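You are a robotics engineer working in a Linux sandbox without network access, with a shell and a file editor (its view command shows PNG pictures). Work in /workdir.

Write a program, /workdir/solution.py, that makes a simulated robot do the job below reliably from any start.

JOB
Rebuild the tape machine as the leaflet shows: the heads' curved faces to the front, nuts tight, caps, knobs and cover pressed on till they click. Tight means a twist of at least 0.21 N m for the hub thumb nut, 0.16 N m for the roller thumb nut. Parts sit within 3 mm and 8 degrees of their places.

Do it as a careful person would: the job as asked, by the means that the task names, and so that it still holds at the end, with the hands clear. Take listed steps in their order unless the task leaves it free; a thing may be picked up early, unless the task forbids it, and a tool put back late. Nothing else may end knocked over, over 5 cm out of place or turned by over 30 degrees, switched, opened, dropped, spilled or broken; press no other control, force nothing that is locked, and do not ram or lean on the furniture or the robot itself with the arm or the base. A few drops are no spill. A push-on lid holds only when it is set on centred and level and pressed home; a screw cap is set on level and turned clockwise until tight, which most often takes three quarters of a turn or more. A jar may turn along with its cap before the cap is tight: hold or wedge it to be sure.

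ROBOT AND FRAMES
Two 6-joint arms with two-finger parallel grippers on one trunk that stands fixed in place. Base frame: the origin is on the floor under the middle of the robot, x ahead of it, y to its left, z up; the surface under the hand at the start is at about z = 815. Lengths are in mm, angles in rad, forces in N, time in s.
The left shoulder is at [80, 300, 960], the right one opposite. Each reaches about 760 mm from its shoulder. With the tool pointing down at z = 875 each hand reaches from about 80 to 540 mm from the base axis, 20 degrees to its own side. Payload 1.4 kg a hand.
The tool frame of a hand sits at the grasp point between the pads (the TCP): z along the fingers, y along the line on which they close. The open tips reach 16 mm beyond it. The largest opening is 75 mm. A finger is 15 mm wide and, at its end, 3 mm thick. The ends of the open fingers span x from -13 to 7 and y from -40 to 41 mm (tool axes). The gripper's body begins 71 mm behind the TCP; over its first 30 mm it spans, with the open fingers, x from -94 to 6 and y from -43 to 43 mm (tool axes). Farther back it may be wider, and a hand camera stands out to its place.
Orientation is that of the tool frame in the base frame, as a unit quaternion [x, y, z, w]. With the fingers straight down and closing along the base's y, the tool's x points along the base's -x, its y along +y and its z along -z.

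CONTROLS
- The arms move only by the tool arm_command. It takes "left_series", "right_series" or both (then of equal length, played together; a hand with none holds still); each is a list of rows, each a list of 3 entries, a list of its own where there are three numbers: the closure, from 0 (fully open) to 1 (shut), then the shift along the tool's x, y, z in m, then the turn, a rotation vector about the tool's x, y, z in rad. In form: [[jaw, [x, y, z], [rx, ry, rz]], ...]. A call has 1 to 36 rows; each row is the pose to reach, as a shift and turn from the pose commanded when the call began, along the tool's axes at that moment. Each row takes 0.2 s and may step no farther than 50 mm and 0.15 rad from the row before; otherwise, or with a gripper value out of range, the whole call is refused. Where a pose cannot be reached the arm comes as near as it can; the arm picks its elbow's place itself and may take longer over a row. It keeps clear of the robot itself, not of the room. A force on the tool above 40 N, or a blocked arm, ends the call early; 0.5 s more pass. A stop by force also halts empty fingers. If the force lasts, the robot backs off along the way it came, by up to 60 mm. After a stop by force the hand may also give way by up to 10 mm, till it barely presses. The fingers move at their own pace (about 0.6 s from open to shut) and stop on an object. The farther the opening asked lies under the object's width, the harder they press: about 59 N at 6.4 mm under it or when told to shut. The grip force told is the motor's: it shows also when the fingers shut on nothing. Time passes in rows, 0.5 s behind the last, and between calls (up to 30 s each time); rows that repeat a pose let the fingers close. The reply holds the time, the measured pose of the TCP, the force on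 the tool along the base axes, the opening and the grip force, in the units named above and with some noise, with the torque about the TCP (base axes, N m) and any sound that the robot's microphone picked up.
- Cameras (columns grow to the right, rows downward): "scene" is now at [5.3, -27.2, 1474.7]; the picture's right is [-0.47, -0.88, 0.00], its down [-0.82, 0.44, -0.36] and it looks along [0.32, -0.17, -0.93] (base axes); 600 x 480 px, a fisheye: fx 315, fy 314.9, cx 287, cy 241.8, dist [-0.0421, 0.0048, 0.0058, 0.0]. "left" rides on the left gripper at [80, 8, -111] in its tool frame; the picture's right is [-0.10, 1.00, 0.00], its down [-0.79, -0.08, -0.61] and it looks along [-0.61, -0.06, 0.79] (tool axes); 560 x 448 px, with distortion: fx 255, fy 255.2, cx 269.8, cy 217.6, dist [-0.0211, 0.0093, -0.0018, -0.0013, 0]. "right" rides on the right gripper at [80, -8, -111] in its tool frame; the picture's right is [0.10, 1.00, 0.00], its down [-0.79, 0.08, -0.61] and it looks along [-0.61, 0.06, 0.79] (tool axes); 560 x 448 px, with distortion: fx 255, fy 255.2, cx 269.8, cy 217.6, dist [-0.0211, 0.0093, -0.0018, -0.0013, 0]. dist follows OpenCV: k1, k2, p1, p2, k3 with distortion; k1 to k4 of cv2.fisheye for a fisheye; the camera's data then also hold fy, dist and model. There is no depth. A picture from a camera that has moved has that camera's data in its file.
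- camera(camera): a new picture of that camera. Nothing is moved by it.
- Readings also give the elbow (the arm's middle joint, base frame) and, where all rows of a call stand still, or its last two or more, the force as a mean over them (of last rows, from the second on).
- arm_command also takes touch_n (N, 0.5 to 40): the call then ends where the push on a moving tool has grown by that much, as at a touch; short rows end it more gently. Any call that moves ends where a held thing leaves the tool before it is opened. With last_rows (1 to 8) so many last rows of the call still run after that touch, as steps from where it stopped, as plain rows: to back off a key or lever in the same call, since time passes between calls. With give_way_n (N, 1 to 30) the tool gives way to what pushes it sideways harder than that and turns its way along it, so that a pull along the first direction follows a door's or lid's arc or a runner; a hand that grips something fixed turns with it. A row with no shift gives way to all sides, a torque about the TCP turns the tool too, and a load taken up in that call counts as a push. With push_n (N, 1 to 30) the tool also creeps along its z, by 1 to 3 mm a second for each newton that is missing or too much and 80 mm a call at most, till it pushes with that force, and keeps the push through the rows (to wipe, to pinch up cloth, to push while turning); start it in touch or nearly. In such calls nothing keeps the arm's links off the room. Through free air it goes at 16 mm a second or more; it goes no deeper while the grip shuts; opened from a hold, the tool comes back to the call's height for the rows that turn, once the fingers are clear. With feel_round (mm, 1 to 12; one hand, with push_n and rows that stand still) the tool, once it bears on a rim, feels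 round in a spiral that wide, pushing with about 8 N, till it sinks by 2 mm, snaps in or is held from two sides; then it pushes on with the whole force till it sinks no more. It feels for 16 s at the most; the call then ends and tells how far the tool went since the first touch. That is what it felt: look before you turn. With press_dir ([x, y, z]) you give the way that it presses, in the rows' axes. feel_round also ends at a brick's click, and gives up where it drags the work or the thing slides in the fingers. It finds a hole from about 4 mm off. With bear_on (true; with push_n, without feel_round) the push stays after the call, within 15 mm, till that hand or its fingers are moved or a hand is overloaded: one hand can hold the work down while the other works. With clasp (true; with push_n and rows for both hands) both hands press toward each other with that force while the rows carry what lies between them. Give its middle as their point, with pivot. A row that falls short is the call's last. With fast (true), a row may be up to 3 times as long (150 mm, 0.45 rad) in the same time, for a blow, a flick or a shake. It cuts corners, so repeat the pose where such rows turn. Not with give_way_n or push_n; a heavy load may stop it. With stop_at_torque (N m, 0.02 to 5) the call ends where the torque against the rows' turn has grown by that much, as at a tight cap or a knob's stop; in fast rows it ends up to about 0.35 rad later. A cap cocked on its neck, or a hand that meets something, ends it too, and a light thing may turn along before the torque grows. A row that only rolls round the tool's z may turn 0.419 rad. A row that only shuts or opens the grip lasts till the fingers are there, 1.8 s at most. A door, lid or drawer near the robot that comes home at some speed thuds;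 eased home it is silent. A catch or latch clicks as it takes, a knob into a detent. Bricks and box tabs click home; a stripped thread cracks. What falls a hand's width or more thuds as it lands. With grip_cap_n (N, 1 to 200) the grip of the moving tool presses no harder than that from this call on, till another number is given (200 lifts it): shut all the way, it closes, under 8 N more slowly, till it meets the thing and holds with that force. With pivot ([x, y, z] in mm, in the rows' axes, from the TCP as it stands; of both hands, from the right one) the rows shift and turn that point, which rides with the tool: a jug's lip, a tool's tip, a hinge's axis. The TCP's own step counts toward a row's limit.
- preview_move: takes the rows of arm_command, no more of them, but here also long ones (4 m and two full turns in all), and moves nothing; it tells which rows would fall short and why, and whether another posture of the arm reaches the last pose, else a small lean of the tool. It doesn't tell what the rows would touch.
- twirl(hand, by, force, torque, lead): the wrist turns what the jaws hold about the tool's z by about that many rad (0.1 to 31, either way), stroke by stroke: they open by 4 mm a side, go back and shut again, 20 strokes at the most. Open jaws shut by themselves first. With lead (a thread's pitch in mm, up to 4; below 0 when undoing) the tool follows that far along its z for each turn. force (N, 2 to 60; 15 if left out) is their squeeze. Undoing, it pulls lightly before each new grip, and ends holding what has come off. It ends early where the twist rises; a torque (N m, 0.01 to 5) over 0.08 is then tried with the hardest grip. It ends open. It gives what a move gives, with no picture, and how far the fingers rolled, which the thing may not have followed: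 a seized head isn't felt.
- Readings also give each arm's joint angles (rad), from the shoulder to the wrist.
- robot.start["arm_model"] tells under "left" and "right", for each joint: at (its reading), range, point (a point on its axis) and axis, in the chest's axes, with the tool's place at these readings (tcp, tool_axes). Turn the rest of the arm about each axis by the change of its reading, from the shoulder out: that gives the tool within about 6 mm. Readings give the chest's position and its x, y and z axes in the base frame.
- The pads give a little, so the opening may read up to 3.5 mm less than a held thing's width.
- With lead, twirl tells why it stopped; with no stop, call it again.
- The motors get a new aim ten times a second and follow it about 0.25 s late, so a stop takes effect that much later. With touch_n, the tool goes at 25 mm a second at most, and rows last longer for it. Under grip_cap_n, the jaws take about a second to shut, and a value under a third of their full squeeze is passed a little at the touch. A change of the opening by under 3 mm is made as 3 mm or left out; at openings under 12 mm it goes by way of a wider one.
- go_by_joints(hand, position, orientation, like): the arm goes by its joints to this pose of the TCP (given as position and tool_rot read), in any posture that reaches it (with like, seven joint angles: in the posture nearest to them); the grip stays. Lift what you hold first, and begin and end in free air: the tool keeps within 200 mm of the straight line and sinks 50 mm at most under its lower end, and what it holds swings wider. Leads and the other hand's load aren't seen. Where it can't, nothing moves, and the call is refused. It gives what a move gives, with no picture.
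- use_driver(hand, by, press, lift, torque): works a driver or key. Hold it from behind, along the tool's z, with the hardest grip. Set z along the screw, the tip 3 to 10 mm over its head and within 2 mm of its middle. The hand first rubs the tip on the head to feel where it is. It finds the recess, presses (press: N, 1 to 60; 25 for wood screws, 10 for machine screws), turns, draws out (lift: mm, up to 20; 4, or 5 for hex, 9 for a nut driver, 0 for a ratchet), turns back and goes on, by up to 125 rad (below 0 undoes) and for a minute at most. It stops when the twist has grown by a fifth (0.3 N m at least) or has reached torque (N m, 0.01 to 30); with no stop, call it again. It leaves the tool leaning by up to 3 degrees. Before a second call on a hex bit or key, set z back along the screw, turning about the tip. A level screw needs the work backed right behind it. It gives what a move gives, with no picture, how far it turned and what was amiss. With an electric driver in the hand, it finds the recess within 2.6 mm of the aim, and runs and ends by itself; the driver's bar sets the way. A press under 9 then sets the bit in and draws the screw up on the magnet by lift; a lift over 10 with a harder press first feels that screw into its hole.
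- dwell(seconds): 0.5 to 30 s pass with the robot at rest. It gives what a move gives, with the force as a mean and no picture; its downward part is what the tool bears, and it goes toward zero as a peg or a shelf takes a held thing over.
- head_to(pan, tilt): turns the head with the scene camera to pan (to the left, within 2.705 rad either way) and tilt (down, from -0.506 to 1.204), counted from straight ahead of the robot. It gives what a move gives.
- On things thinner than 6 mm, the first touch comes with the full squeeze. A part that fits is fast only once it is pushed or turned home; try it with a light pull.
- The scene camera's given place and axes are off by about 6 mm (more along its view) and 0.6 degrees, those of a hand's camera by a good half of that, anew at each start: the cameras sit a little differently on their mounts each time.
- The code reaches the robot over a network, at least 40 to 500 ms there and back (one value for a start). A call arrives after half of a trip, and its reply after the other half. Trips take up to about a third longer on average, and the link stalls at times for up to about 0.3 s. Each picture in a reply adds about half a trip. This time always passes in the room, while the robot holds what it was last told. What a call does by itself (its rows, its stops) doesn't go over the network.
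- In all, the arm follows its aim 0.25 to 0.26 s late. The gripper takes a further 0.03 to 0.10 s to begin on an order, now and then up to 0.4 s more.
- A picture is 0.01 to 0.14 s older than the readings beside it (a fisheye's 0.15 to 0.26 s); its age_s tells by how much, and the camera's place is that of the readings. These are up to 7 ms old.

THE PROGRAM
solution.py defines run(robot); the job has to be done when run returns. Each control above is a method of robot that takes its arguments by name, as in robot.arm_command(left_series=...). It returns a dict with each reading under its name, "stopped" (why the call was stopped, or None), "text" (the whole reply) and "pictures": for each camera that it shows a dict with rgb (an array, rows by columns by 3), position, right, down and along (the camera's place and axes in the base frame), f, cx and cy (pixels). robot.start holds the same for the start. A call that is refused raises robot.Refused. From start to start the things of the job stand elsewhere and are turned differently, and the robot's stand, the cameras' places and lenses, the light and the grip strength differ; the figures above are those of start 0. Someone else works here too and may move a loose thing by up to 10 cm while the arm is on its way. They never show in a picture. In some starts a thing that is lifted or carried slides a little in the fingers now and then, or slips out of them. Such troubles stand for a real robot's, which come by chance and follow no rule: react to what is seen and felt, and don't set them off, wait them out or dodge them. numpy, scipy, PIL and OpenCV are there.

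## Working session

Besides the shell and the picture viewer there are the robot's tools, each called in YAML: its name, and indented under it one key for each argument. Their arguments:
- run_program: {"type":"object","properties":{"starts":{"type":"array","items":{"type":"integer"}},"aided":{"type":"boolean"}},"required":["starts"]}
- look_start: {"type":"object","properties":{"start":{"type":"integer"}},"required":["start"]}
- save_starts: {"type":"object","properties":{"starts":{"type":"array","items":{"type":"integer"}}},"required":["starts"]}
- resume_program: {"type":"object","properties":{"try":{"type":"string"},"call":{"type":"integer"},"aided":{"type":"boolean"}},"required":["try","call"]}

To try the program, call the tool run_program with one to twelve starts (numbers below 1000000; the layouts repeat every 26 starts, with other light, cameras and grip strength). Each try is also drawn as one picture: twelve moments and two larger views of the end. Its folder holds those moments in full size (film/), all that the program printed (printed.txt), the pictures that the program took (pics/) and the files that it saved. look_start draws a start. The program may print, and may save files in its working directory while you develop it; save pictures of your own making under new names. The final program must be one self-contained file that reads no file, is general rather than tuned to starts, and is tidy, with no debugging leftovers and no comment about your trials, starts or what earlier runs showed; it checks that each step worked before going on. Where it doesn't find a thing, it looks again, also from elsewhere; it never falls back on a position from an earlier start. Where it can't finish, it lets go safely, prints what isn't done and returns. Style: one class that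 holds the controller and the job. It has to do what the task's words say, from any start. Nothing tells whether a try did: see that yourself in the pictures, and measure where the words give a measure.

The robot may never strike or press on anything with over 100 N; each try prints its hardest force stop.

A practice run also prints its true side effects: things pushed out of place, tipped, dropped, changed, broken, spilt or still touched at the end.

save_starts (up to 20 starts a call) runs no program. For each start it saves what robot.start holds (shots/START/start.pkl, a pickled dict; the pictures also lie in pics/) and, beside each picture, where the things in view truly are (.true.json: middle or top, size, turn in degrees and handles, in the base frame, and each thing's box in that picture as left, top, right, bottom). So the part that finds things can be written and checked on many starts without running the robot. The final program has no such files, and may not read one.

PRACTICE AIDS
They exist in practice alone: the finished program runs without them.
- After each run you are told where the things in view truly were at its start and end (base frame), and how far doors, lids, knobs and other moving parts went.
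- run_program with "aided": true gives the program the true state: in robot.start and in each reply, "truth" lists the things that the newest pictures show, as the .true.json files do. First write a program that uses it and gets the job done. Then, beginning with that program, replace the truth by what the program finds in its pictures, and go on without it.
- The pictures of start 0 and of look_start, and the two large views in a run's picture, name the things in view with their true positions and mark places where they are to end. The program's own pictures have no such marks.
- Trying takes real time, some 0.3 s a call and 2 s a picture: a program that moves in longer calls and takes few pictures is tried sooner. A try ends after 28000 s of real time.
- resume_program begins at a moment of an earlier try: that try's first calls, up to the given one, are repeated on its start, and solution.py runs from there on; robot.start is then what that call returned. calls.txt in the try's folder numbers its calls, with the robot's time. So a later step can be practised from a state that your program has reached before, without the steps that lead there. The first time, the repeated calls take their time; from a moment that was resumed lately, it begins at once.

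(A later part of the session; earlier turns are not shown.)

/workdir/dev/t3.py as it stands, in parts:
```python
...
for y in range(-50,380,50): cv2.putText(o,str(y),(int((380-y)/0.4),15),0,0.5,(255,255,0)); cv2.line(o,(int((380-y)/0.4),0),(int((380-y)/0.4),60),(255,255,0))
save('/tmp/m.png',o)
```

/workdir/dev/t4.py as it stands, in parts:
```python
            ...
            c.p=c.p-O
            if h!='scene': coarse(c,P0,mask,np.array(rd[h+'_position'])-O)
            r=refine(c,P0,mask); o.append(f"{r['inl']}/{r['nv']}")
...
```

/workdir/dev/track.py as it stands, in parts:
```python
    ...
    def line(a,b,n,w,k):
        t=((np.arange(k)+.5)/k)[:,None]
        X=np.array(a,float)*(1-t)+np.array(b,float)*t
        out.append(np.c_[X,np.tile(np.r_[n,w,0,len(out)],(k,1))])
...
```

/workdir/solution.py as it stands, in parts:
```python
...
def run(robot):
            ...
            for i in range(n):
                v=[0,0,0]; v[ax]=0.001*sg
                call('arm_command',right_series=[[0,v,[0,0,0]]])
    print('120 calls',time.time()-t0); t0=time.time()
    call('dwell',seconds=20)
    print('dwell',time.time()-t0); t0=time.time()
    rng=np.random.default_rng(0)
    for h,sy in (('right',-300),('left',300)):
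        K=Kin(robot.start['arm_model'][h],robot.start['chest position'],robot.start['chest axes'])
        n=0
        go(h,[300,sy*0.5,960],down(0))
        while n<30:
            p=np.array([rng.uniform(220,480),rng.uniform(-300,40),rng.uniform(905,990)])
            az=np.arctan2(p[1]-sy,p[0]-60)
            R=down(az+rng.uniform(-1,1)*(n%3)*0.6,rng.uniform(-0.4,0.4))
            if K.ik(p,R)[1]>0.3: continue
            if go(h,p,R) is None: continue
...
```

```bash
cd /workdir
mkdir -p dev/src; cd dev/src
cat > 10_head.py <<'E'
"""Rebuild the tape machine as its leaflet shows.

Everything is worked out in the deck's frame: origin in the middle of the top panel, x to the back, y to the left,
z up, lengths in mm.  The cameras find their own poses from the deck's edges; those poses calibrate the arms, and the
same pictures tell where a part stands or how it sits in the fingers.
"""
from types import SimpleNamespace as Record

import cv2
import numpy as np
from scipy.ndimage import gaussian_filter1d
from scipy.spatial.transform import Rotation

HANDS = ("left", "right")
UP = np.array([0.0, 0.0, 1.0])

# The machine.
PANEL_HEIGHT = 810.0
TABLE = -70.0
DECK_HALF = np.array([125.0, 200.0])
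POSTS = [  # x, y, radius, height
    (55, 115, 4, 51), (55, -115, 4, 51), (-45, 155, 4, 31.5), (-45, -155, 4, 31.5),
    (-98, 125, 3, 15), (-98, 70, 3, 15), (-28, -88, 4, 27), (-66, -94, 4, 35)]

# The arms.
FULL_OPENING = 75.0
ARM_ERRORS = np.r_[[12.0] * 3, [0.03] * 3,               # shoulder's place and turn
                   [0.03] * 6,                           # joint zeros
                   [0.006] * 4,                          # sag under the arm's weight
                   [2.5] * 3, [0.005] * 3,               # camera on its mount
                   [0.7] * 3]                            # link lengths
JOINT_PLAY = np.array([0.0012, 0.0008, 0.0008, 0.0015, 0.0015, 0.002])

E
cat > 20_geom.py <<'E'

# ---------------------------------------------------------------------------------------------------------- geometry

def unit(v):
    return v / (np.linalg.norm(v, axis=-1, keepdims=True) + 1e-12)


def wrap(angle):
    return (angle + np.pi) % (2 * np.pi) - np.pi


def vectors(*coordinates):
    return np.stack(np.broadcast_arrays(*coordinates), -1).astype(float)


def about(axis, angle):
    """Rotation matrices about the x (0), y (1) or z (2) axis."""
    angle = np.asarray(angle, float)
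    matrix = np.zeros(angle.shape + (3, 3))
    i, j = (axis + 1) % 3, (axis + 2) % 3
    matrix[..., axis, axis] = 1
    matrix[..., i, i] = matrix[..., j, j] = np.cos(angle)
    matrix[..., j, i], matrix[..., i, j] = np.sin(angle), -np.sin(angle)
    return matrix


def pose(place=(0, 0, 0), axes=np.eye(3)):
    place, axes = np.asarray(place, float), np.asarray(axes, float)
    matrix = np.zeros(np.broadcast_shapes(place.shape[:-1], axes.shape[:-2]) + (4, 4))
    matrix[..., :3, :3], matrix[..., :3, 3], matrix[..., 3, 3] = axes, place, 1
    return matrix


def inverse(frame):
    axes = np.swapaxes(frame[..., :3, :3], -1, -2)
    return pose(-(axes @ frame[..., :3, 3:])[..., 0], axes)


def carried(frame, points):
    """Points given in a frame, in the coordinates that the frame itself is given in."""
    return points @ np.swapaxes(frame[..., :3, :3], -1, -2) + frame[..., None, :3, 3]


def raised(frame, height):
    return pose(np.multiply.outer(height, UP)) @ frame


def from_twist(twist):
    twist = np.asarray(twist, float)
    axes = Rotation.from_rotvec(twist[..., 3:].reshape(-1, 3)).as_matrix()
    return pose(twist[..., :3], axes.reshape(twist.shape[:-1] + (3, 3)))


def to_twist(frame):
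    turn = Rotation.from_matrix(frame[..., :3, :3].reshape(-1, 3, 3)).as_rotvec()
    return np.concatenate([frame[..., :3, 3], turn.reshape(frame.shape[:-2] + (3,))], -1)


def between(first, last, shares):
    """Poses on the straight way from one pose to another."""
    return first @ from_twist(np.multiply.outer(shares, to_twist(inverse(first) @ last)))


def tool_axes(heading, pitch):
    """Fingers down, then tipped by pitch toward heading; they close on a level line."""
    return about(2, heading) @ about(1, np.pi - np.asarray(pitch))


def heading_of(frame):
    return np.arctan2(frame[..., 1, 0], frame[..., 0, 0])


def circle(count):
    angle = np.arange(count) * 2 * np.pi / count
    return vectors(np.cos(angle), np.sin(angle), 0)


# -------------------------------------------------------------------------------------------------------- kinematics
# An arm's angles are: swing, shoulder, elbow, wrist pitch, wrist yaw, roll.

def arm_frames(arm, angles, stretch=np.zeros(3)):
    """The tool's pose, and the places of shoulder, elbow and the two wrist joints, in the base frame."""
    swing = about(2, angles[..., 0])
    slopes = np.cumsum(angles[..., 1:4], -1)
    joints = [arm.foot + swing[..., 0] * arm.shoulder]
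    for i, sense in enumerate((1, 1, -1)):
        link = swing @ about(1, slopes[..., i])
        joints.append(joints[-1] + link[..., 2] * sense * (arm.links[i] + stretch[..., i, None]))
    axes = link @ about(0, angles[..., 4]) @ about(2, angles[..., 5]) @ about(1, np.pi)
    return pose(joints[-1] + axes @ arm.hand_offset, axes), np.stack(joints, -2)


def arm_angles(arm, tool):
    """The angles that bring the tool to a pose, or as near as the stretched arm gets."""
    wrist = tool[..., :3, 3] - tool[..., :3, :3] @ arm.hand_offset - arm.foot
    swing = np.arctan2(wrist[..., 1], wrist[..., 0])
    axes = about(2, -swing) @ tool[..., :3, :3] @ about(1, np.pi)
    slope = np.arctan2(axes[..., 0, 2], axes[..., 2, 2])
    upper, fore, last = arm.links
    out = np.hypot(wrist[..., 0], wrist[..., 1]) - arm.shoulder + last * np.sin(slope)
    high = wrist[..., 2] + last * np.cos(slope)
    elbow = np.arccos(np.clip((out ** 2 + high ** 2 - upper ** 2 - fore ** 2) / (2 * upper * fore), -1, 1))
    shoulder = np.arctan2(out, high) - np.arctan2(fore * np.sin(elbow), upper + fore * np.cos(elbow))
    return np.stack([swing, shoulder, elbow, slope - shoulder - elbow, -np.arcsin(np.clip(axes[..., 1, 2], -1, 1)),
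                     np.arctan2(axes[..., 1, 0], axes[..., 1, 1])], -1)


def angle_errors(angles, errors):
    """How far the joints truly stand from their readings: zero offsets, and sag by the levers of the arm's weight."""
    upper, fore, wrist = np.moveaxis(np.sin(np.cumsum(angles[..., 1:4], -1)), -1, 0)
    at_wrist = -2.0 * wrist
    at_elbow = at_wrist + 4.5 * fore
    at_yaw = -np.sin(angles[..., 4]) * np.sqrt(1 - wrist ** 2)
    return errors[..., 6:12] + vectors(0, errors[..., 12] * 0.4 * (at_elbow + 8 * upper - 8),
                                       errors[..., 13] * 0.6 * (at_elbow - 4), errors[..., 14] * at_wrist,
                                       errors[..., 15] * at_yaw, 0)


def arm_base(arm, errors):
    return arm.base @ pose(arm.foot) @ from_twist(errors[..., :6]) @ pose(-arm.foot)


def true_tool(arm, angles, errors=None):
    """The tool's pose in the deck's frame when the joints read these angles."""
    errors = arm.errors if errors is None else errors
    return arm_base(arm, errors) @ arm_frames(arm, angles + angle_errors(angles, errors), errors[..., 22:25])[0]


def angles_for(arm, tool):
    """The joint readings at which the tool truly has this pose."""
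    model = Record(**{**vars(arm), "links": arm.links + arm.errors[22:25]})
    true = arm_angles(model, inverse(arm_base(arm, arm.errors)) @ tool)
    return true - angle_errors(true - angle_errors(true, arm.errors), arm.errors)


def joint_room(arm, angles):
    """How far the nearest joint is from the end of its range."""
    return np.minimum(angles - arm.limits[0], arm.limits[1] - angles).min(-1)

E
cat > 30_cam.py <<'E'

# ----------------------------------------------------------------------------------------------------------- cameras

def pixels(view, points):
    """Where points given in the camera's own frame appear in its picture."""
    x, y, z = np.moveaxis(points, -1, 0)
    k = view.distortion
    if view.fisheye:
        radius = np.hypot(x, y) + 1e-9
        angle = np.arctan2(radius, z)
        scale = angle * np.polyval([k[3], k[2], k[1], k[0], 1], angle ** 2) / radius
        return np.stack([x * scale, y * scale], -1) * view.focal + view.centre
    depth = np.maximum(z, np.hypot(x, y) / 3 + 1e-9)
    x, y = x / depth, y / depth
    r2 = x * x + y * y
    scale = 1 + r2 * (k[0] + r2 * (k[1] + r2 * k[4]))
    return np.stack([x * scale + 2 * k[2] * x * y + k[3] * (r2 + 2 * x * x),
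                     y * scale + 2 * k[3] * x * y + k[2] * (r2 + 2 * y * y)], -1) * view.focal + view.centre


def project(view, points):
    return pixels(view, (points - view.pose[:3, 3]) @ view.pose[:3, :3])


def sample(image, spots):
    spots = spots.astype(np.float32)
    return cv2.remap(image, spots[..., 0], spots[..., 1], cv2.INTER_LINEAR, borderMode=cv2.BORDER_CONSTANT)


def in_sight(view, points, hidden=None):
    spots = np.round(project(view, points)).astype(int)
    rows, columns = view.image.shape[:2]
    inside = (spots > 3).all(-1) & (spots < (columns - 4, rows - 4)).all(-1)
    hidden = view.hidden if hidden is None else hidden
    return inside & (hidden[np.clip(spots[..., 1], 0, rows - 1), np.clip(spots[..., 0], 0, columns - 1)] == 0)


def outlines(view, bodies, margin=0):
    """A mask of what convex bodies, each given by its corners, cover in the picture."""
    mask = np.zeros(view.image.shape[:2], np.uint8)
    for corners in bodies:
        if ((corners - view.pose[:3, 3]) @ view.pose[:3, 2]).max() > 0:
            hull = cv2.convexHull(np.round(project(view, corners) * 8).astype(np.int32))
            cv2.fillConvexPoly(mask, hull, 1, shift=3)
    return cv2.dilate(mask, cv2.getStructuringElement(cv2.MORPH_ELLIPSE, (2 * margin + 1,) * 2))


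def plan_grid(low, high, step, height):
    return vectors(np.arange(low[0], high[0], step)[:, None], np.arange(low[1], high[1], step)[None], height)


# ------------------------------------------------------------------------------------------------------ edge fitting
# An edge sample is a row of: place (3), direction along the edge (3), direction to its outer side (3), the weights of
# red, green and blue in what rises toward that side (3; all 0: any change of colour), and 1 for a thin dark line.

def edge_samples(places, along, outward, colour=(0, 0, 0), line=0):
    columns = [np.broadcast_to(np.asarray(c, float), np.shape(places)) for c in (places, along, outward, colour)]
    return np.column_stack(columns + [np.full(len(places), line)])


def straight_edge(first, last, count, outward, colour=(0, 0, 0)):
    first, last = np.array(first, float), np.array(last, float)
    return edge_samples(first + np.outer((np.arange(count) + 0.5) / count, last - first), unit(last - first),
                        outward, colour)


def deck_edges(eye):
    """The edges of the deck that are seen from a place."""
    red, blue, grey, cool = (1, 0, 0), (0, 0, 1), np.array([0.3, 0.5, 0.2]), (-1, 0, 1)
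    edges = [straight_edge((124.3, -182, 0), (124.3, 182, 0), 60, (-1, 0, 0), red),
             straight_edge((-124.7, -182, 0), (-124.7, 182, 0), 60, (1, 0, 0), red)]
    blocks = [(-40.1, 0, 16.93, 49.94, 0, 3.56, blue)]
    for side in (1, -1):
        blocks += [(59.9, side * 29.94, 17.24, 27.27, 0, 3.69, grey), (59.96, side * 29.94, 15.15, 25.2, 2.71, 2.71, -grey)]
        for y, near, far, count, sense, colour in ((187.52, 0, 1.44, 40, -1, blue), (199.64, 1.44, TABLE, 20, 1, cool)):
            z = near if side * eye[1] < y else far
            edges.append(straight_edge((-120, side * y, z), (120, side * y, z), count, (0, side * sense, 0), colour))
        ring = circle(40)
        edges.append(edge_samples(ring * 35.83 + (55, side * 115, 0), np.cross(ring, UP), ring, grey, 1))
    for x, y, deep, wide, foot, top, colour in blocks:
        for side in (1, -1):
            z = foot if side * (eye[0] - x) > deep else top
            edges.append(straight_edge((x + side * deep, y - wide + 2.5, z), (x + side * deep, y + wide - 2.5, z),
                                       int(wide / 2.4), (side, 0, 0), colour))
            z = foot if side * (eye[1] - y) > wide else top
            edges.append(straight_edge((x - deep + 2.5, y + side * wide, z), (x + deep - 2.5, y + side * wide, z),
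                                       int(deep / 2.1), (0, side, 0), colour))
    return np.vstack(edges)


def edges_in_picture(view, edges, frame):
    """The samples' pixels and outward normals, for edges given in a frame."""
    spots, ahead, outside = (project(view, carried(frame, edges[:, :3] + step))
                             for step in (0, 0.3 * edges[:, 3:6], 0.3 * edges[:, 6:9]))
    normals = unit(ahead - spots)[:, ::-1] * (-1, 1)
    return spots, normals * np.where(((outside - spots) * normals).sum(1) < 0, -1, 1)[:, None]


def seek_edges(view, edges, spots, normals, reach):
    """Along each normal: how far off the edge lies, in pixels, and how strong it is."""
    steps = np.arange(-reach - 3, reach + 3.01, 0.5)
    lines = spots[:, None] + steps[:, None] * normals[:, None]
    across = (normals[:, ::-1] * (-1, 1))[:, None]
    profile = sum(sample(view.image, lines + k * across) for k in (-1, 0, 1)) / 3
    level = gaussian_filter1d(profile.mean(2), 5, axis=1) + 15
    slope = gaussian_filter1d(profile, 1.4, axis=1, order=1) * 6
    colour = edges[:, None, 9:12]
    response = np.where(colour.any(2), (slope * colour).sum(2), np.sqrt((slope ** 2).mean(2)))
    groove = gaussian_filter1d((profile * colour).sum(2), 1.6, axis=1, order=2) * 60
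    response, steps = (np.where(edges[:, 12:] > 0, groove, response) / level)[:, 5:-5], steps[6:-6]
    before, here, after = response[:, :-2], response[:, 1:-1], response[:, 2:]
    peak = (here >= before) & (here > after)
    best = np.argmax(np.where(peak, np.minimum(here, 0.5) * np.exp(-(steps / reach) ** 2), -1), 1)
    before, here, after, peak = (a[np.arange(len(best)), best] for a in (before, here, after, peak))
    return steps[best] + 0.25 * np.clip((before - after) / np.minimum(before - 2 * here + after, -1e-6), -1, 1), here * peak


def fit_edges(view, edges_for, frame_for, spread, start=None, hidden=None, reaches=(8, 5, 3, 2)):
    """Fit parameters, expected at 0 with a covariance of spread, so that a body's edges lie on those in the picture.

    frame_for gives the body's pose for parameters; edges_for gives its edges for the camera's place in its frame.
    """
    prior = np.linalg.inv(spread)
    values = np.zeros(len(prior)) if start is None else np.array(start, float)
    nudges = np.sqrt(np.diag(spread)) * 1e-3
    fit = Record(values=values, spread=spread, hits=0, seen=0, share=0.0, information=0 * prior)
    for reach in reaches:
        frame = frame_for(values)
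        edges = edges_for((inverse(frame) @ view.pose)[:3, 3])
        edges = edges[in_sight(view, carried(frame, edges[:, :3]), hidden)]
        if len(edges) < 8:
            return fit
        spots, normals = edges_in_picture(view, edges, frame)
        offsets, strengths = seek_edges(view, edges, spots, normals, reach)
        found = spots + offsets[:, None] * normals
        for _ in range(4):
            trials = values + np.vstack([0 * nudges, np.diag(nudges)])
            misses = ((found - project(view, carried(frame_for(trials), edges[:, :3]))) * normals).sum(-1)
            slopes = (misses[0] - misses[1:]) / nudges[:, None]
            weights = (strengths > 0.1) / (1 + (misses[0] / max(0.6, reach / 2 - 0.5)) ** 2) ** 2 / 0.6 ** 2
            information = (slopes * weights) @ slopes.T
            values = values + np.linalg.solve(information + prior, slopes @ (weights * misses[0]) - prior @ values)
    hits = int(((np.abs(misses[0]) < 1) & (strengths > 0.1)).sum())
    return Record(values=values, spread=np.linalg.inv(information + prior), hits=hits, seen=len(edges),
                  share=hits / len(edges), information=information)


def search_edges(view, edges, frame_for, spread):
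    """A first guess for fit_edges when the body may be far from where it is expected."""
    edges = edges[(edges[:, 12] == 0) & in_sight(view, carried(frame_for(np.zeros(len(spread))), edges[:, :3]), 0 * view.hidden)]
    best = np.zeros((1, len(spread)))
    if len(edges) < 8:
        return best[0]
    edges = edges[::1 + len(edges) // 200]
    normals = edges_in_picture(view, edges, frame_for(best[0]))[1]
    random = np.random.default_rng(0)
    for blur, scale, count, kept in ((4, 1.1, 4000, 30), (3, 0.4, 2500, 15), (2, 0.2, 1500, 5), (1.3, 0.08, 800, 1)):
        image = cv2.GaussianBlur(view.image, (0, 0), blur)
        gain = (view.hidden == 0)[..., None] * blur * 0.3 / (image.mean(2, keepdims=True) + 15)
        trials = best[random.integers(len(best), size=count)]
        trials = trials + scale * random.normal(size=trials.shape) @ np.linalg.cholesky(spread).T
        spots = project(view, carried(frame_for(trials), edges[:, :3]))
        right, down = ((sample((cv2.Sobel(image, -1, *order) * gain).astype(np.float32), spots) * edges[:, 9:12]).sum(2)
                       for order in ((1, 0), (0, 1)))
        match = right * normals[:, 0] + down * normals[:, 1] - 1.5 * np.abs(right * normals[:, 1] - down * normals[:, 0])
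        best = trials[np.argsort(-np.clip(match, 0, 0.6).sum(1))[:kept]]
    return best[0]

E
cd ..; cat > t8.py <<'E'
import pickle,numpy as np
exec(''.join(open('src/'+f).read() for f in ('10_head.py','20_geom.py','30_cam.py')))
np.set_printoptions(precision=4,suppress=True,linewidth=200)
for s in (0,1,5,21):
  d=pickle.load(open(f'../shots/{s}/start.pkl','rb'))
  for h in HANDS:
    m=d['arm_model'][h]; P=np.array(m['point']);A=np.array(m['axis']); T=pose(m['tcp'],Rotation.from_matrix(np.array(m['tool_axes']).T).as_matrix())
    w=P[5]+A[5]*((P[6]-P[5])@A[5])
    arm=Record(foot=np.r_[P[0,:2],P[1,2]],shoulder=np.linalg.norm((P[1]-P[0])[:2]),links=np.linalg.norm([P[3]-P[1],P[4]-P[3],w-P[4]],axis=1),hand_offset=T[:3,:3].T@(T[:3,3]-w))
    a=arm_angles(arm,T); at=np.array(m['at'])[[0,1,3,4,5,6]]
    p=d['pictures'][h]; C=pose(p['position']-np.array([0,0,960]),np.array([p['right'],p['down'],p['along']]).T)
    print(h,arm.shoulder.round(1),arm.links,arm.hand_offset,a-at,a+at,np.abs(arm_frames(arm,a)[0]-T).max().round(5),to_twist(inverse(T)@C))
E
python3 t8.py
```

```text
left 20.0 [263.9817 252.2011  73.9723] [ 43.9089  -0.0263 166.3587] [-0.0055  0.0001 -0.2404 -2.9013 -1.5708  0.    ] [ 0.0001  0.1537  2.9826  0.0068  1.5732 -0.0045] 0.0 [  80.6187    8.229  -109.8336   -0.4959   -0.5466    1.6029]
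right 20.0 [263.9965 252.2204  74.0356] [ 43.9326   0.0399 166.2536] [-0.0001  0.     -0.2403 -2.9014 -1.5614 -0.2639] [ 0.26    0.0772  3.0654 -0.0028  1.5708 -0.    ] 0.0 [  79.4499   -8.3294 -110.3647   -0.5328   -0.4836    1.417 ]
left 19.9 [264.0362 252.203   74.0555] [ 44.0008  -0.0079 166.3144] [ 0.5533  0.0002 -0.2404 -2.9013 -1.5707 -0.0002] [ 0.0001  0.2355  2.9151 -0.0118  1.5907 -0.551 ] 0.0 [  79.7456    7.9857 -109.7145   -0.4952   -0.5492    1.6006]
right 20.0 [264.0176 252.2229  73.9588] [ 43.9858  -0.0209 166.257 ] [ 0.     -0.0001 -0.2398 -2.9016 -1.5908  1.7949] [-1.7893  0.098   3.0466 -0.0211  1.5707 -0.    ] 0.0 [  81.2646   -8.5514 -110.4161   -0.5323   -0.4852    1.4143]
left 20.0 [263.9756 252.2046  74.0506] [ 44.0272  -0.0558 166.244 ] [ 0.3156  0.     -0.2405 -2.9012 -1.5708 -0.0001] [ 0.0001  0.1808  2.9556  0.0128  1.5785 -0.3257] 0.0 [  80.0217    8.3499 -110.0262   -0.4958   -0.5477    1.6031]
right 20.0 [264.0069 252.2359  73.9825] [ 44.0378  -0.0626 166.2826] [ 0.      0.     -0.2402 -2.9014 -1.5746  0.002 ] [-0.0052  0.9495  3.0096 -0.8014  1.5708 -0.0001] 0.0 [  79.8856   -8.4379 -110.6408   -0.5329   -0.4841    1.4168]
left 19.9 [264.0085 252.229   73.9316] [ 44.0203   0.0372 166.3721] [-1.5547  0.0002 -0.2404 -2.9014 -1.5708 -0.0001] [0.0001 0.654  2.3762 0.1096 1.5754 1.5505] 0.0 [  80.6752    8.0457 -109.9693   -0.4968   -0.5468    1.6032]
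right 20.0 [263.9896 252.1784  73.9866] [ 44.0448  -0.0141 166.2695] [-0.      0.0002 -0.2402 -2.9015 -1.5866  1.6691] [-1.6661  0.1217  3.0166 -0.0113  1.5707 -0.0001] 0.0 [  79.7212   -8.1711 -110.4386   -0.5341   -0.4831    1.4171]
```

```bash
cd /workdir/dev; cat > t8.py <<'E'
import pickle,numpy as np
exec(''.join(open('src/'+f).read() for f in ('10_head.py','20_geom.py','30_cam.py')))
np.set_printoptions(precision=4,suppress=True,linewidth=200)
for h in HANDS:
  o=[]
  for s in range(28):
    d=pickle.load(open(f'../shots/{s}/start.pkl','rb'))
    T=pose(d[h+'_position'],Rotation.from_quat(d[h+'_tool_rot']).as_matrix())
    p=d['pictures'][h]; C=pose(p['position'],np.array([p['right'],p['down'],p['along']]).T)
    o.append(to_twist(inverse(T)@C))
  print(np.mean(o,0),np.std(o,0))
E
python3 t8.py
cat > src/50_class.py <<'E'

class TapeMachineJob:
    """The controller of both arms and the job they do."""

    def __init__(self, robot):
        self.robot = robot
        self.arms = {hand: self.describe_arm(hand) for hand in HANDS}
        self.parts = []
        self.fixtures = []
        self.deck = None
        self.note_readings(robot.start)
        for arm in self.arms.values():
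            arm.aim = arm.reading

    # ------------------------------------------------------------------------------------------------------ readings

    def describe_arm(self, hand):
        start = self.robot.start
        model = start["arm_model"][hand]
        used = [0, 1, 3, 4, 5, 6]
        points = np.array(model["point"])[used] + start["chest position"]
        axes = unit(np.array(model["axis"])[used])
        tool = pose(np.add(model["tcp"], start["chest position"]),
                    Rotation.from_matrix(np.transpose(model["tool_axes"])).as_matrix())
        wrist = points[4] + axes[4] * ((points[5] - points[4]) @ axes[4])
        arm = Record(hand=hand, side=1 if hand == "left" else -1, foot=np.r_[points[0, :2], points[1, 2]],
                     shoulder=np.linalg.norm((points[1] - points[0])[:2]),
                     links=np.linalg.norm(np.diff([*points[1:4], wrist], axis=0), axis=1),
                     hand_offset=(tool[:3, 3] - wrist) @ tool[:3, :3], mount=from_twist(CAMERA_MOUNTS[hand]),
                     base=pose((0, 0, -PANEL_HEIGHT)), errors=0 * ARM_ERRORS, spread=np.diag(ARM_ERRORS ** 2),
                     sightings=[], finger_sightings=[], jaw=FULL_OPENING, load=None)
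        senses = np.sign([axes[0, 2], 1, 1, 1, axes[4] @ np.cross(axes[3], points[3] - wrist), -axes[5] @ tool[:3, 2]])
        ends = np.array(model["range"])[used].T - np.array(model["at"])[used]
        arm.limits = np.sort(arm_angles(arm, tool) + senses * ends, axis=0)
        return arm

    def note_readings(self, reply):
        for hand, arm in self.arms.items():
            arm.reading = pose(reply[hand + "_position"], Rotation.from_quat(reply[hand + "_tool_rot"]).as_matrix())
            arm.angles = arm_angles(arm, arm.reading)
            arm.opening = reply[hand + "_gripper_width"]
            arm.force = np.array(reply[hand + "_contact_force"])
        return reply

    @staticmethod
    def tool(arm):
        return true_tool(arm, arm.angles)

    # -------------------------------------------------------------------------------------------------------- motion

    def send(self, arm, aims, **options):
        """Play poses of the base frame, one a row."""
        for first in range(0, len(aims), 36):
            rows = aims[first:first + 36]
            series = [[float(1 - arm.jaw / FULL_OPENING), (twist[:3] / 1000).tolist(), twist[3:].tolist()]
                      for twist in to_twist(inverse(arm.aim) @ rows)]
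            reply = self.note_readings(self.robot.arm_command(**{arm.hand + "_series": series}, **options))
            arm.aim = rows[-1]
            if reply["stopped"] or set(options) - {"grip_cap_n"}:
                arm.aim = arm.reading
            if reply["stopped"]:
                break
        return reply

    def follow(self, arm, path, pace=45.0, **options):
        """Run through joint angles, given close together, at up to pace mm a row, easing in and out."""
        aims = np.concatenate([[arm.aim], arm_frames(arm, path)[0]])
        steps = to_twist(inverse(aims[:-1]) @ aims[1:])
        costs = np.maximum(np.linalg.norm(steps[:, :3], axis=1) / pace, np.linalg.norm(steps[:, 3:], axis=1) / 0.14)
        covered = np.r_[0, np.cumsum(costs + 1e-9)]
        speeds = np.r_[0.5, np.ones(max(0, int(np.ceil(covered[-1] - 1.35)))), 0.6, 0.25]
        marks = np.interp(np.cumsum(speeds) / speeds.sum() * covered[-1], covered, np.arange(len(covered)))
        index = np.minimum(marks.astype(int), len(steps) - 1)
        return self.send(arm, aims[index] @ from_twist(steps[index] * (marks - index)[:, None]), **options)

    def move_straight(self, arm, goal, pace=25.0, **options):
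        here = true_tool(arm, arm_angles(arm, arm.aim))
        return self.follow(arm, angles_for(arm, between(here, goal, np.linspace(0.1, 1, 10))), pace, **options)

    def move_joints(self, arm, *stops):
        stops = [arm_angles(arm, arm.aim), *stops]
        return self.follow(arm, np.vstack([np.linspace(a, b, 25)[1:] for a, b in zip(stops, stops[1:])]))

    def set_jaw(self, arm, opening, **options):
        arm.jaw = float(np.clip(opening, 0, FULL_OPENING))
        return self.send(arm, np.array([arm.aim] * 2), **options)

    @staticmethod
    def parking_angles(arm):
        return arm_angles(arm, pose(arm.foot + about(2, 1.45 * arm.side) @ (250, 0, 35), tool_axes(1.45 * arm.side, 0)))

    # ------------------------------------------------------------------------------------------ pictures, calibration

    def take_picture(self, camera):
        picture = self.robot.camera(camera=camera)["pictures"][camera]
        axes = Rotation.from_matrix(np.transpose([picture["right"], picture["down"], picture["along"]])).as_matrix()
        image = np.asarray(picture["rgb"], np.float32)
        return Record(image=image, told=pose(picture["position"], axes), hidden=np.zeros(image.shape[:2], np.uint8),
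                      focal=np.array([picture["f"], picture.get("fy", picture["f"])]),
                      centre=np.array([picture["cx"], picture["cy"]]), fisheye=picture.get("model") == "fisheye",
                      distortion=np.array(picture.get("dist", np.zeros(5)), float), located=False, arm=None)

    @staticmethod
    def camera_pose(arm, angles, errors):
        return true_tool(arm, angles, errors) @ pose(errors[..., 16:19]) @ arm.mount @ from_twist(
            errors[..., 16:22] * (0, 0, 0, 1, 1, 1))

    def camera_slopes(self, arm, angles):
        """The camera's poses at these readings, and how each moves with each of the arm's errors."""
        nudges = np.vstack([0 * ARM_ERRORS, np.diag(ARM_ERRORS * 1e-3)])
        poses = self.camera_pose(arm, angles[:, None], arm.errors + nudges)
        slopes = to_twist(inverse(poses[:, :1]) @ poses[:, 1:]) / (ARM_ERRORS * 1e-3)[:, None]
        return poses[:, 0], np.swapaxes(slopes, 1, 2)

    @staticmethod
    def play_spread(slopes):
        by_play = slopes[..., 6:12] * JOINT_PLAY
        return by_play @ np.swapaxes(by_play, -1, -2) + np.diag([0.2] * 3 + [0.0007] * 3) ** 2

    def calibrate(self, arm):
        """Fit the arm's errors to all the camera poses that the deck has shown."""
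        angles, seen, spreads = map(np.array, zip(*arm.sightings))
        for _ in range(3):
            poses, slopes = self.camera_slopes(arm, angles)
            misses = to_twist(inverse(poses) @ seen)
            weights = np.linalg.inv(spreads + self.play_spread(slopes))
            weights /= 1 + (np.einsum("ni,nij,nj->n", misses, weights, misses) * (len(angles) > 6) / 40)[:, None, None]
            information = np.diag(ARM_ERRORS ** -2.0) + np.einsum("nia,nij,njb->ab", slopes, weights, slopes)
            pull = np.einsum("nia,nij,nj->a", slopes, weights, misses) - arm.errors / ARM_ERRORS ** 2
            for shift, weight in arm.finger_sightings:
                information[16:19, 16:19] += weight
                pull[16:19] += weight @ (shift - arm.errors[16:19])
            arm.spread = np.linalg.inv(information)
            arm.errors = arm.errors + arm.spread @ pull

    def locate(self, view, spread):
        """Correct a view's pose by the deck's edges.  Returns the fit, or None where too little of the deck shows."""
        def deck_for(twist):
            return view.pose @ inverse(from_twist(twist)) @ inverse(view.pose)

        start = None
        if np.sqrt(np.trace(spread[3:, 3:])) + np.sqrt(np.trace(spread[:3, :3])) / 400 > 0.03:
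            start = search_edges(view, deck_edges(view.pose[:3, 3]), deck_for, spread)
        fit = fit_edges(view, deck_edges, deck_for, spread * 4, start)
        if fit.hits < 60 or fit.share < 0.6:
            return None
        view.pose, view.located = view.pose @ from_twist(fit.values), True
        return fit

    def look(self, arm):
        """A picture from a hand, with the camera's and the tool's true poses."""
        view = self.take_picture(arm.hand)
        angles = arm_angles(arm, view.told @ inverse(arm.mount))
        (view.pose,), (slopes,) = self.camera_slopes(arm, angles[None])
        view.arm, view.tool = arm, true_tool(arm, angles)
        view.gripper = outlines(view, [carried(view.tool, body) for body in gripper_bodies(arm.opening)], 3)
        view.hidden = view.gripper | outlines(view, self.things_in_the_way(view), 3)
        expected = view.pose
        fit = self.locate(view, slopes @ arm.spread @ slopes.T + self.play_spread(slopes))
        if fit:
            view.tool = view.pose @ inverse(expected) @ view.tool
            arm.sightings.append((angles, view.pose, np.linalg.inv(fit.information + np.diag([1e-3] * 3 + [10] * 3))))
            self.calibrate(arm)
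        view.angles, view.fit = angles, fit
        return view

    def look_with_head(self, pan, tilt):
        self.note_readings(self.robot.head_to(pan=float(pan), tilt=float(tilt)))
        self.note_readings(self.robot.dwell(seconds=0.5))
        view = self.take_picture("scene")
        view.pose = view.told if self.deck is None else inverse(self.deck) @ view.told
        return view

    def find_deck(self):
        """Look about for the machine and make its frame the frame of all work."""
        pattern = np.full((76, 116, 3), (55, 100, 140), np.float32)
        for colour, x, y, deep, wide in (((130, 80, 55), 0, 0, 125, 200), ((170, 168, 155), 0, 0, 125, 188),
                                         ((170, 125, 25), -40, 0, 17, 50), ((235, 230, 190), 60, 0, 15, 55)):
            pattern[round(38 + (x - deep) / 4):round(38 + (x + deep) / 4),
                    round(58 + (y - wide) / 4):round(58 + (y + wide) / 4)] = colour
        for pan, tilt in ((0, 0.95), (0.5, 0.95), (-0.5, 0.95), (0, 0.6)):
            view = self.look_with_head(pan, tilt)
            grid, matches = plan_grid((0, -800), (1000, 800), 4, PANEL_HEIGHT), []
            for turn in np.arange(-0.6, 0.61, 0.04):
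                points = grid @ about(2, turn).T
                match = cv2.matchTemplate(sample(view.image, project(view, points)), pattern, cv2.TM_CCOEFF_NORMED)
                row, column = np.unravel_index(np.argmax(match), match.shape)
                matches.append((match.max(), pose(points[row + 38, column + 58], about(2, turn))))
            view.pose = inverse(max(matches, key=lambda match: match[0])[1]) @ view.told
            if self.locate(view, np.diag([8] * 3 + [0.015] * 3) ** 2):
                deck = view.told @ inverse(view.pose)
                self.deck = pose(deck[:3, 3], about(2, heading_of(deck)))
                for arm in self.arms.values():
                    arm.base = inverse(self.deck)
                return view
        raise RuntimeError("the tape machine was not found")

E
cat > src/40_models.py <<'E'

def gripper_bodies(opening):
    half = opening / 2
    bodies = [np.array([(x, y, z) for x in (-94, 6) for y in (-52, 52) for z in (-71, -150)], float)]
    for s in (1, -1):
        bodies.append(np.array([(7, s * half, 17), (-13, s * half, 17), (7, s * (half + 4), 17), (2, s * half, -75),
                                (2, s * (half + 30), -65), (-60, s * half, -75), (-60, s * (half + 30), -75)], float))
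    return bodies

E
python3 - <<'E'
s=open('src/10_head.py').read()
s=s.replace('FULL_OPENING = 75.0\n','FULL_OPENING = 75.0\nCAMERA_MOUNTS = {"left": (80.2, 8.2, -110.2, -0.4958, -0.5474, 1.6025),\n                 "right": (80.2, -8.2, -110.2, -0.5332, -0.4838, 1.4165)}\n')
open('src/10_head.py','w').write(s)
E
cat > harness.py <<'E'

# ===== practice harness (not part of the final program) =====
import pickle, time, traceback
np.set_printoptions(precision=2, suppress=True, linewidth=200)
class Logged:
    def __init__(s, robot):
        s.r, s.start, s.Refused, s.log, s.t = robot, robot.start, robot.Refused, [], 0
        s.add('start', {}, robot.start)
    def add(s, n, k, r):
        r = dict(r); r['pictures'] = {c: {**p, 'rgb': None} for c, p in r.get('pictures', {}).items()}
        s.t = r.get('time', s.t); s.last = r
        s.log.append((n, k, r))
    def __getattr__(s, n):
        def f(**k):
            r = getattr(s.r, n)(**k); s.add(n, k, r); return r
        return f
    def save(s):
        pickle.dump(s.log, open('log.pkl', 'wb'))
_out = []
def say(*a):
    _out.append(' '.join(str(x) for x in a))
def run(robot):
    lg = Logged(robot)
    try:
        experiment(lg)
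    except Exception:
        say(traceback.format_exc()); print(traceback.format_exc()[-400:])
    finally:
        lg.save(); open('out.txt', 'w').write('\n'.join(_out) + '\n')
E
cat > build.py <<'E'
import sys,glob,os
d=os.path.dirname(os.path.abspath(__file__))
def source(): return ''.join(open(f).read() for f in sorted(glob.glob(d+'/src/*.py')))
if __name__=='__main__':
    s=source()
    if len(sys.argv)>1: s+=open(d+'/harness.py').read()+open(sys.argv[1]).read()
    compile(s,'solution.py','exec'); open(d+'/../solution.py','w').write(s)
E
cat > lib.py <<'E'
"""offline: the program's code, plus replay of logged runs"""
import build,pickle,glob,json,os
exec(compile(build.source(),'src','exec'))
np.set_printoptions(precision=2,suppress=True,linewidth=200)
def save(n,rgb): cv2.imwrite(n,np.ascontiguousarray(np.clip(rgb,0,255).astype(np.uint8)[...,::-1]))
def load(run):
    d=f'/workdir/runs/{run}'; L=pickle.load(open(d+'/log.pkl','rb'))
    fs=sorted((f for f in glob.glob(d+'/pics/*.png') if not os.path.basename(f).startswith('000_')),key=lambda f:int(os.path.basename(f).split('_')[0])); i=0
    for n,k,r in L[1:]:
        for c,p in r['pictures'].items():
            p['file']=fs[i]; assert fs[i].endswith(c+'.png'); i+=1
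    return L
def rgb(p): return cv2.imread(p['file'])[...,::-1]
class Refused(Exception): pass
class Replay:
    Refused=Refused
    def __init__(s,run): s.L=load(run); s.start=s.L[0][2]; s.i=0; s.t=0; s.log=[]
    def __getattr__(s,n):
        def f(**k):
            s.i+=1
            if s.i>=len(s.L): raise EOFError
            m,kk,r=s.L[s.i]
            if m!=n: raise EOFError(f'diverged at {s.i}: {m} vs {n}')
            s.t=r.get('time',s.t); s.last=r
            return {**r,'pictures':{c:{**p,'rgb':rgb(p)} for c,p in r['pictures'].items()}}
        return f
def grid(ims,cols):
    H=max(i.shape[0] for i in ims);W=max(i.shape[1] for i in ims)
    M=np.zeros((-(-len(ims)//cols)*H,cols*W,3),np.uint8)
    for k,i in enumerate(ims): M[k//cols*H:k//cols*H+i.shape[0],k%cols*W:k%cols*W+i.shape[1]]=np.clip(i,0,255)
    return M
E
cat > e1.py <<'E'
def experiment(robot):
    J=TapeMachineJob(robot); J.things_in_the_way=lambda v:[]
    for a in J.arms.values(): J.move_joints(a,J.parking_angles(a)); say('park',to_twist(inverse(a.aim)@a.reading))
    v=J.find_deck(); say(J.deck[:3,3],heading_of(J.deck))
    for a in J.arms.values():
        for (x,y,z,pitch,turn),op in zip([(-60,60,150,0,0),(-20,110,110,.35,.5),(-70,0,110,.1,-.6),(-10,30,140,.5,0),(-90,80,100,-.2,.7),(-60,40,100,0.2,0)],(75,75,45,20,0,75)):
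            p=np.array([x,y*a.side,z]); f=carried(a.base,a.foot[None])[0]; az=np.arctan2(*(p-f)[1::-1])
            q=angles_for(a,pose(p,tool_axes(az+turn,pitch)))
            if joint_room(a,q)<0.02: say('unreachable',p); continue
            a.jaw=op
            J.move_joints(a,q); e=to_twist(inverse(a.aim)@a.reading); before=J.tool(a)
            v=J.look(a); d=to_twist(inverse(before)@v.tool)
            say(a.hand,robot.t,'lag',e[:3],e[3:]*57,'pred err',d[:3],d[3:]*57,v.fit and (v.fit.hits,v.fit.seen),'mount',to_twist(inverse(a.reading)@v.told@inverse(a.mount))[:3])
        say(a.errors/ARM_ERRORS)
        J.move_joints(a,J.parking_angles(a))
    L,R=J.arms['left'],J.arms['right']
    J.move_joints(R,angles_for(R,pose((-40,-10,130),tool_axes(0.6,0))))
    J.move_joints(L,angles_for(L,pose((-10,150,190),tool_axes(-1.45,0.8))))
    for hd,op in ((0,75),(0,0),(1.57,0),(1.57,75)):
        R.jaw=op
        J.move_joints(R,angles_for(R,pose((-40,-10,130),tool_axes(hd,0))))
        v=J.look(R); v2=J.look(L); pickle.dump((v.tool,R.opening,v2),open(f'side_{hd}_{op}.pkl','wb'))
E
python3 build.py e1.py
```

```text
[  80.3907    7.9953 -109.8845   -0.4963   -0.5471    1.6019] [0.3861 0.3677 0.3331 0.0013 0.0012 0.0011]
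[  80.1749   -8.0871 -110.5583   -0.5334   -0.4835    1.4155] [0.5129 0.5682 0.1744 0.0012 0.001  0.0012]
```

run_program:
  starts: [2]
  aided: true

```text
start 2: the program ran to its end; ended at 72 s after 43 calls; force stops 0; side effects: none; picture: runs/009_start2/film.png
truly, at the start (base frame, mm): reel table middle [512.0, -80.0, 747.0], turned 25.0 degrees; hub adaptor middle [409.0, 302.0, 753.0], turned 154.0 degrees; guide roller middle [184.0, 133.0, 750.0], turned 154.0 degrees; reel table middle [513.0, -222.0, 747.0], turned 64.0 degrees; hub adaptor middle [439.0, -400.0, 753.0], turned 98.0 degrees; guide roller middle [520.0, -556.0, 750.0], turned 4.0 degrees; erase head middle [206.0, 190.0, 751.0], turned -122.0 degrees; record head middle [261.0, 203.0, 751.0], turned -64.0 degrees; playback head middle [294.0, 93.0, 751.0], turned -122.0 degrees; capstan sleeve middle [169.0, 14.0, 752.0], turned -9.0 degrees; hub thumb nut middle [415.0, 149.0, 748.0], turned -79.0 degrees; roller cap middle [281.0, 298.0, 747.0], turned -102.0 degrees; level knob middle [193.0, 236.0, 750.0], turned 103.0 degrees; hub thumb nut middle [296.0, -446.0, 748.0], turned -86.0 degrees; roller cap middle [381.0, -536.0, 747.0], turned -86.0 degrees; level knob middle [375.0, -396.0, 750.0], turned -98.0 degrees
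truly, at the end (base frame, mm): reel table middle [512.0, -80.0, 747.0], turned 25.0 degrees; hub adaptor middle [409.0, 302.0, 753.0], turned 154.0 degrees; guide roller middle [184.0, 133.0, 750.0], turned 154.0 degrees; reel table middle [513.0, -222.0, 747.0], turned 64.0 degrees; hub adaptor middle [439.0, -400.0, 753.0], turned 98.0 degrees; guide roller middle [520.0, -556.0, 750.0], turned 4.0 degrees; erase head middle [206.0, 190.0, 751.0], turned -122.0 degrees; record head middle [261.0, 203.0, 751.0], turned -64.0 degrees; playback head middle [294.0, 93.0, 751.0], turned -122.0 degrees; capstan sleeve middle [169.0, 14.0, 752.0], turned -9.0 degrees; pinch roller middle [273.0, -637.0, 750.0], turned -13.0 degrees; hub thumb nut middle [415.0, 149.0, 748.0], turned -79.0 degrees; roller cap middle [281.0, 298.0, 747.0], turned -102.0 degrees; level knob middle [193.0, 236.0, 750.0], turned 103.0 degrees; hub thumb nut middle [296.0, -446.0, 748.0], turned -86.0 degrees; roller cap middle [381.0, -536.0, 747.0], turned -86.0 degrees
```

```bash
cd /workdir; cat runs/009_start2/out.txt; ls runs/009_start2
```

```text
park [ 0.57  0.76 -0.7   0.    0.    0.  ]
park [ 0.89  0.79  1.4  -0.    0.01 -0.  ]
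[ 323.95 -124.18  810.55] 0.0007510719671105744
unreachable [-60  60 150]
left 15.0 lag [-0.35  1.27 -1.2 ] [0.   0.28 0.01] pred err [3.8  7.51 4.56] [-0.81  0.67  2.71] (315, 328) mount [0.18 0.06 0.19]
left 18.3 lag [ 0.98  1.17 -0.99] [-0.2   0.17 -0.43] pred err [1.08 2.53 3.36] [ 0.38  0.01 -0.5 ] (319, 332) mount [0.4  0.38 0.5 ]
left 21.1 lag [ 1.17 -1.61  2.14] [0.18 0.42 0.51] pred err [ 1.52 -1.7  -0.49] [0.02 0.14 0.2 ] (364, 370) mount [ 0.69 -0.16 -0.08]
left 23.8 lag [ 0.13  0.56 -0.91] [ 0.03 -0.18  0.25] pred err [-3.78 -0.51 -0.12] [ 0.06 -0.44  0.31] (238, 248) mount [ 0.05 -0.1  -0.49]
left 26.2 lag [2.12 0.53 2.37] [ 0.04  0.54 -0.29] pred err [-0.02  0.72  0.58] [-0.16  0.04 -0.3 ] (321, 327) mount [ 0.22 -0.05  0.63]
[ 0.43  0.34 -0.12  0.5  -0.54  0.05  0.05  0.02  0.64 -0.25 -0.46 -1.39  0.51  0.18  1.25  0.51 -0.34 -0.86 -0.8  -0.78 -0.59  0.11  0.19 -0.17 -0.09]
right 35.6 lag [0.78 0.24 0.05] [-0.14  0.08  0.26] pred err [ 2.18 -5.4   6.83] [-0.15  3.33 -0.84] (403, 405) mount [ 1.03  0.41 -0.65]
right 38.0 lag [-0.03 -0.59  0.83] [ 0.11  0.27 -0.08] pred err [-0.53  3.02  3.15] [-0.36 -0.32 -0.47] (400, 421) mount [ 0.62  1.16 -0.39]
right 40.3 lag [ 1.11 -1.09 -0.1 ] [-0.05  0.1  -0.11] pred err [ 1.31 -0.21 -0.55] [ 0.25  0.25 -0.15] (385, 390) mount [ 0.55 -0.06 -0.27]
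right 42.5 lag [-0.74  0.06  0.58] [ 0.1   0.08 -0.05] pred err [ 1.31  1.48 -1.14] [-0.23 -0.07 -0.31] (388, 404) mount [ 1.02  0.51 -0.74]
right 45.2 lag [-0.14 -0.6  -1.  ] [-0.17 -0.35  0.21] pred err [-0.38  0.31 -0.05] [ 0.   -0.33 -0.16] (323, 323) mount [ 0.83  1.16 -0.33]
right 47.6 lag [-0.05  0.01  0.49] [-0.02  0.31 -0.43] pred err [ 1.    0.86 -0.41] [ 0.08  0.03 -0.1 ] (382, 393) mount [ 0.72  0.74 -0.27]
[ 1.3   0.28 -0.52 -0.25 -0.3  -0.04 -0.04 -0.08  0.75  1.36  0.65  0.65 -0.36 -0.07  0.76  0.08  0.33 -0.71 -0.07 -0.37 -1.15 -0.81 -0.02  0.09 -0.03]
calls.txt
film
film.png
log.pkl
out.txt
pics
printed.txt
side_0_0.pkl
side_0_75.pkl
side_1.57_0.pkl
side_1.57_75.pkl
solution.py
```

```bash
cd /workdir/dev; cat > t9.py <<'E'
from lib import *
ims=[]
def ortho(v,tool,f,a0,a1,b0,b1,res=.25):
    a=np.arange(a0,a1,res)[None];b=np.arange(b0,b1,res)[:,None]
    im=sample(v.image,project(v,carried(tool,f(a,b)))); im=255*(im/255)**.6
    for t in range(int(a0/10+1)*10,a1,10): cv2.line(im,(int((t-a0)/res),0),(int((t-a0)/res),im.shape[0]),(255,255,0) if t else (255,0,0),1) if t%20==0 else 0; cv2.putText(im,str(t),(int((t-a0)/res),12),0,.35,(255,255,0))
    for t in range(int(b0/20)*20,b1,20): cv2.line(im,(0,int((t-b0)/res)),(im.shape[1],int((t-b0)/res)),(255,255,0) if t else (255,0,0),1); cv2.putText(im,str(t),(0,int((t-b0)/res)),0,.35,(255,255,0))
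    return im
for n,f in (('0_0',lambda a,b:vectors(a,2,b)),('1.57_0',lambda a,b:vectors(0,a,b)),('1.57_75',lambda a,b:vectors(0,a,b))):
    tool,op,v=pickle.load(open(f'../runs/009_start2/side_{n}.pkl','rb'))
    print(v.located,(inverse(tool)@v.pose)[:3,3])
    ims.append(ortho(v,tool,f,*((-100,30) if n=='0_0' else (-75,75)),-110,30))
    ims.append(v.image[::-1,::-1])
save('/tmp/m.png',np.vstack([grid(ims[::2],3),grid([np.pad(i,((0,0),(0,40),(0,0))) for i in ims[1::2]],3)]))
E
python3 t9.py
```

```text
True [-22.66 296.68 -80.08]
True [-299.95  -19.87  -80.96]
True [-299.71  -19.    -80.59]
```

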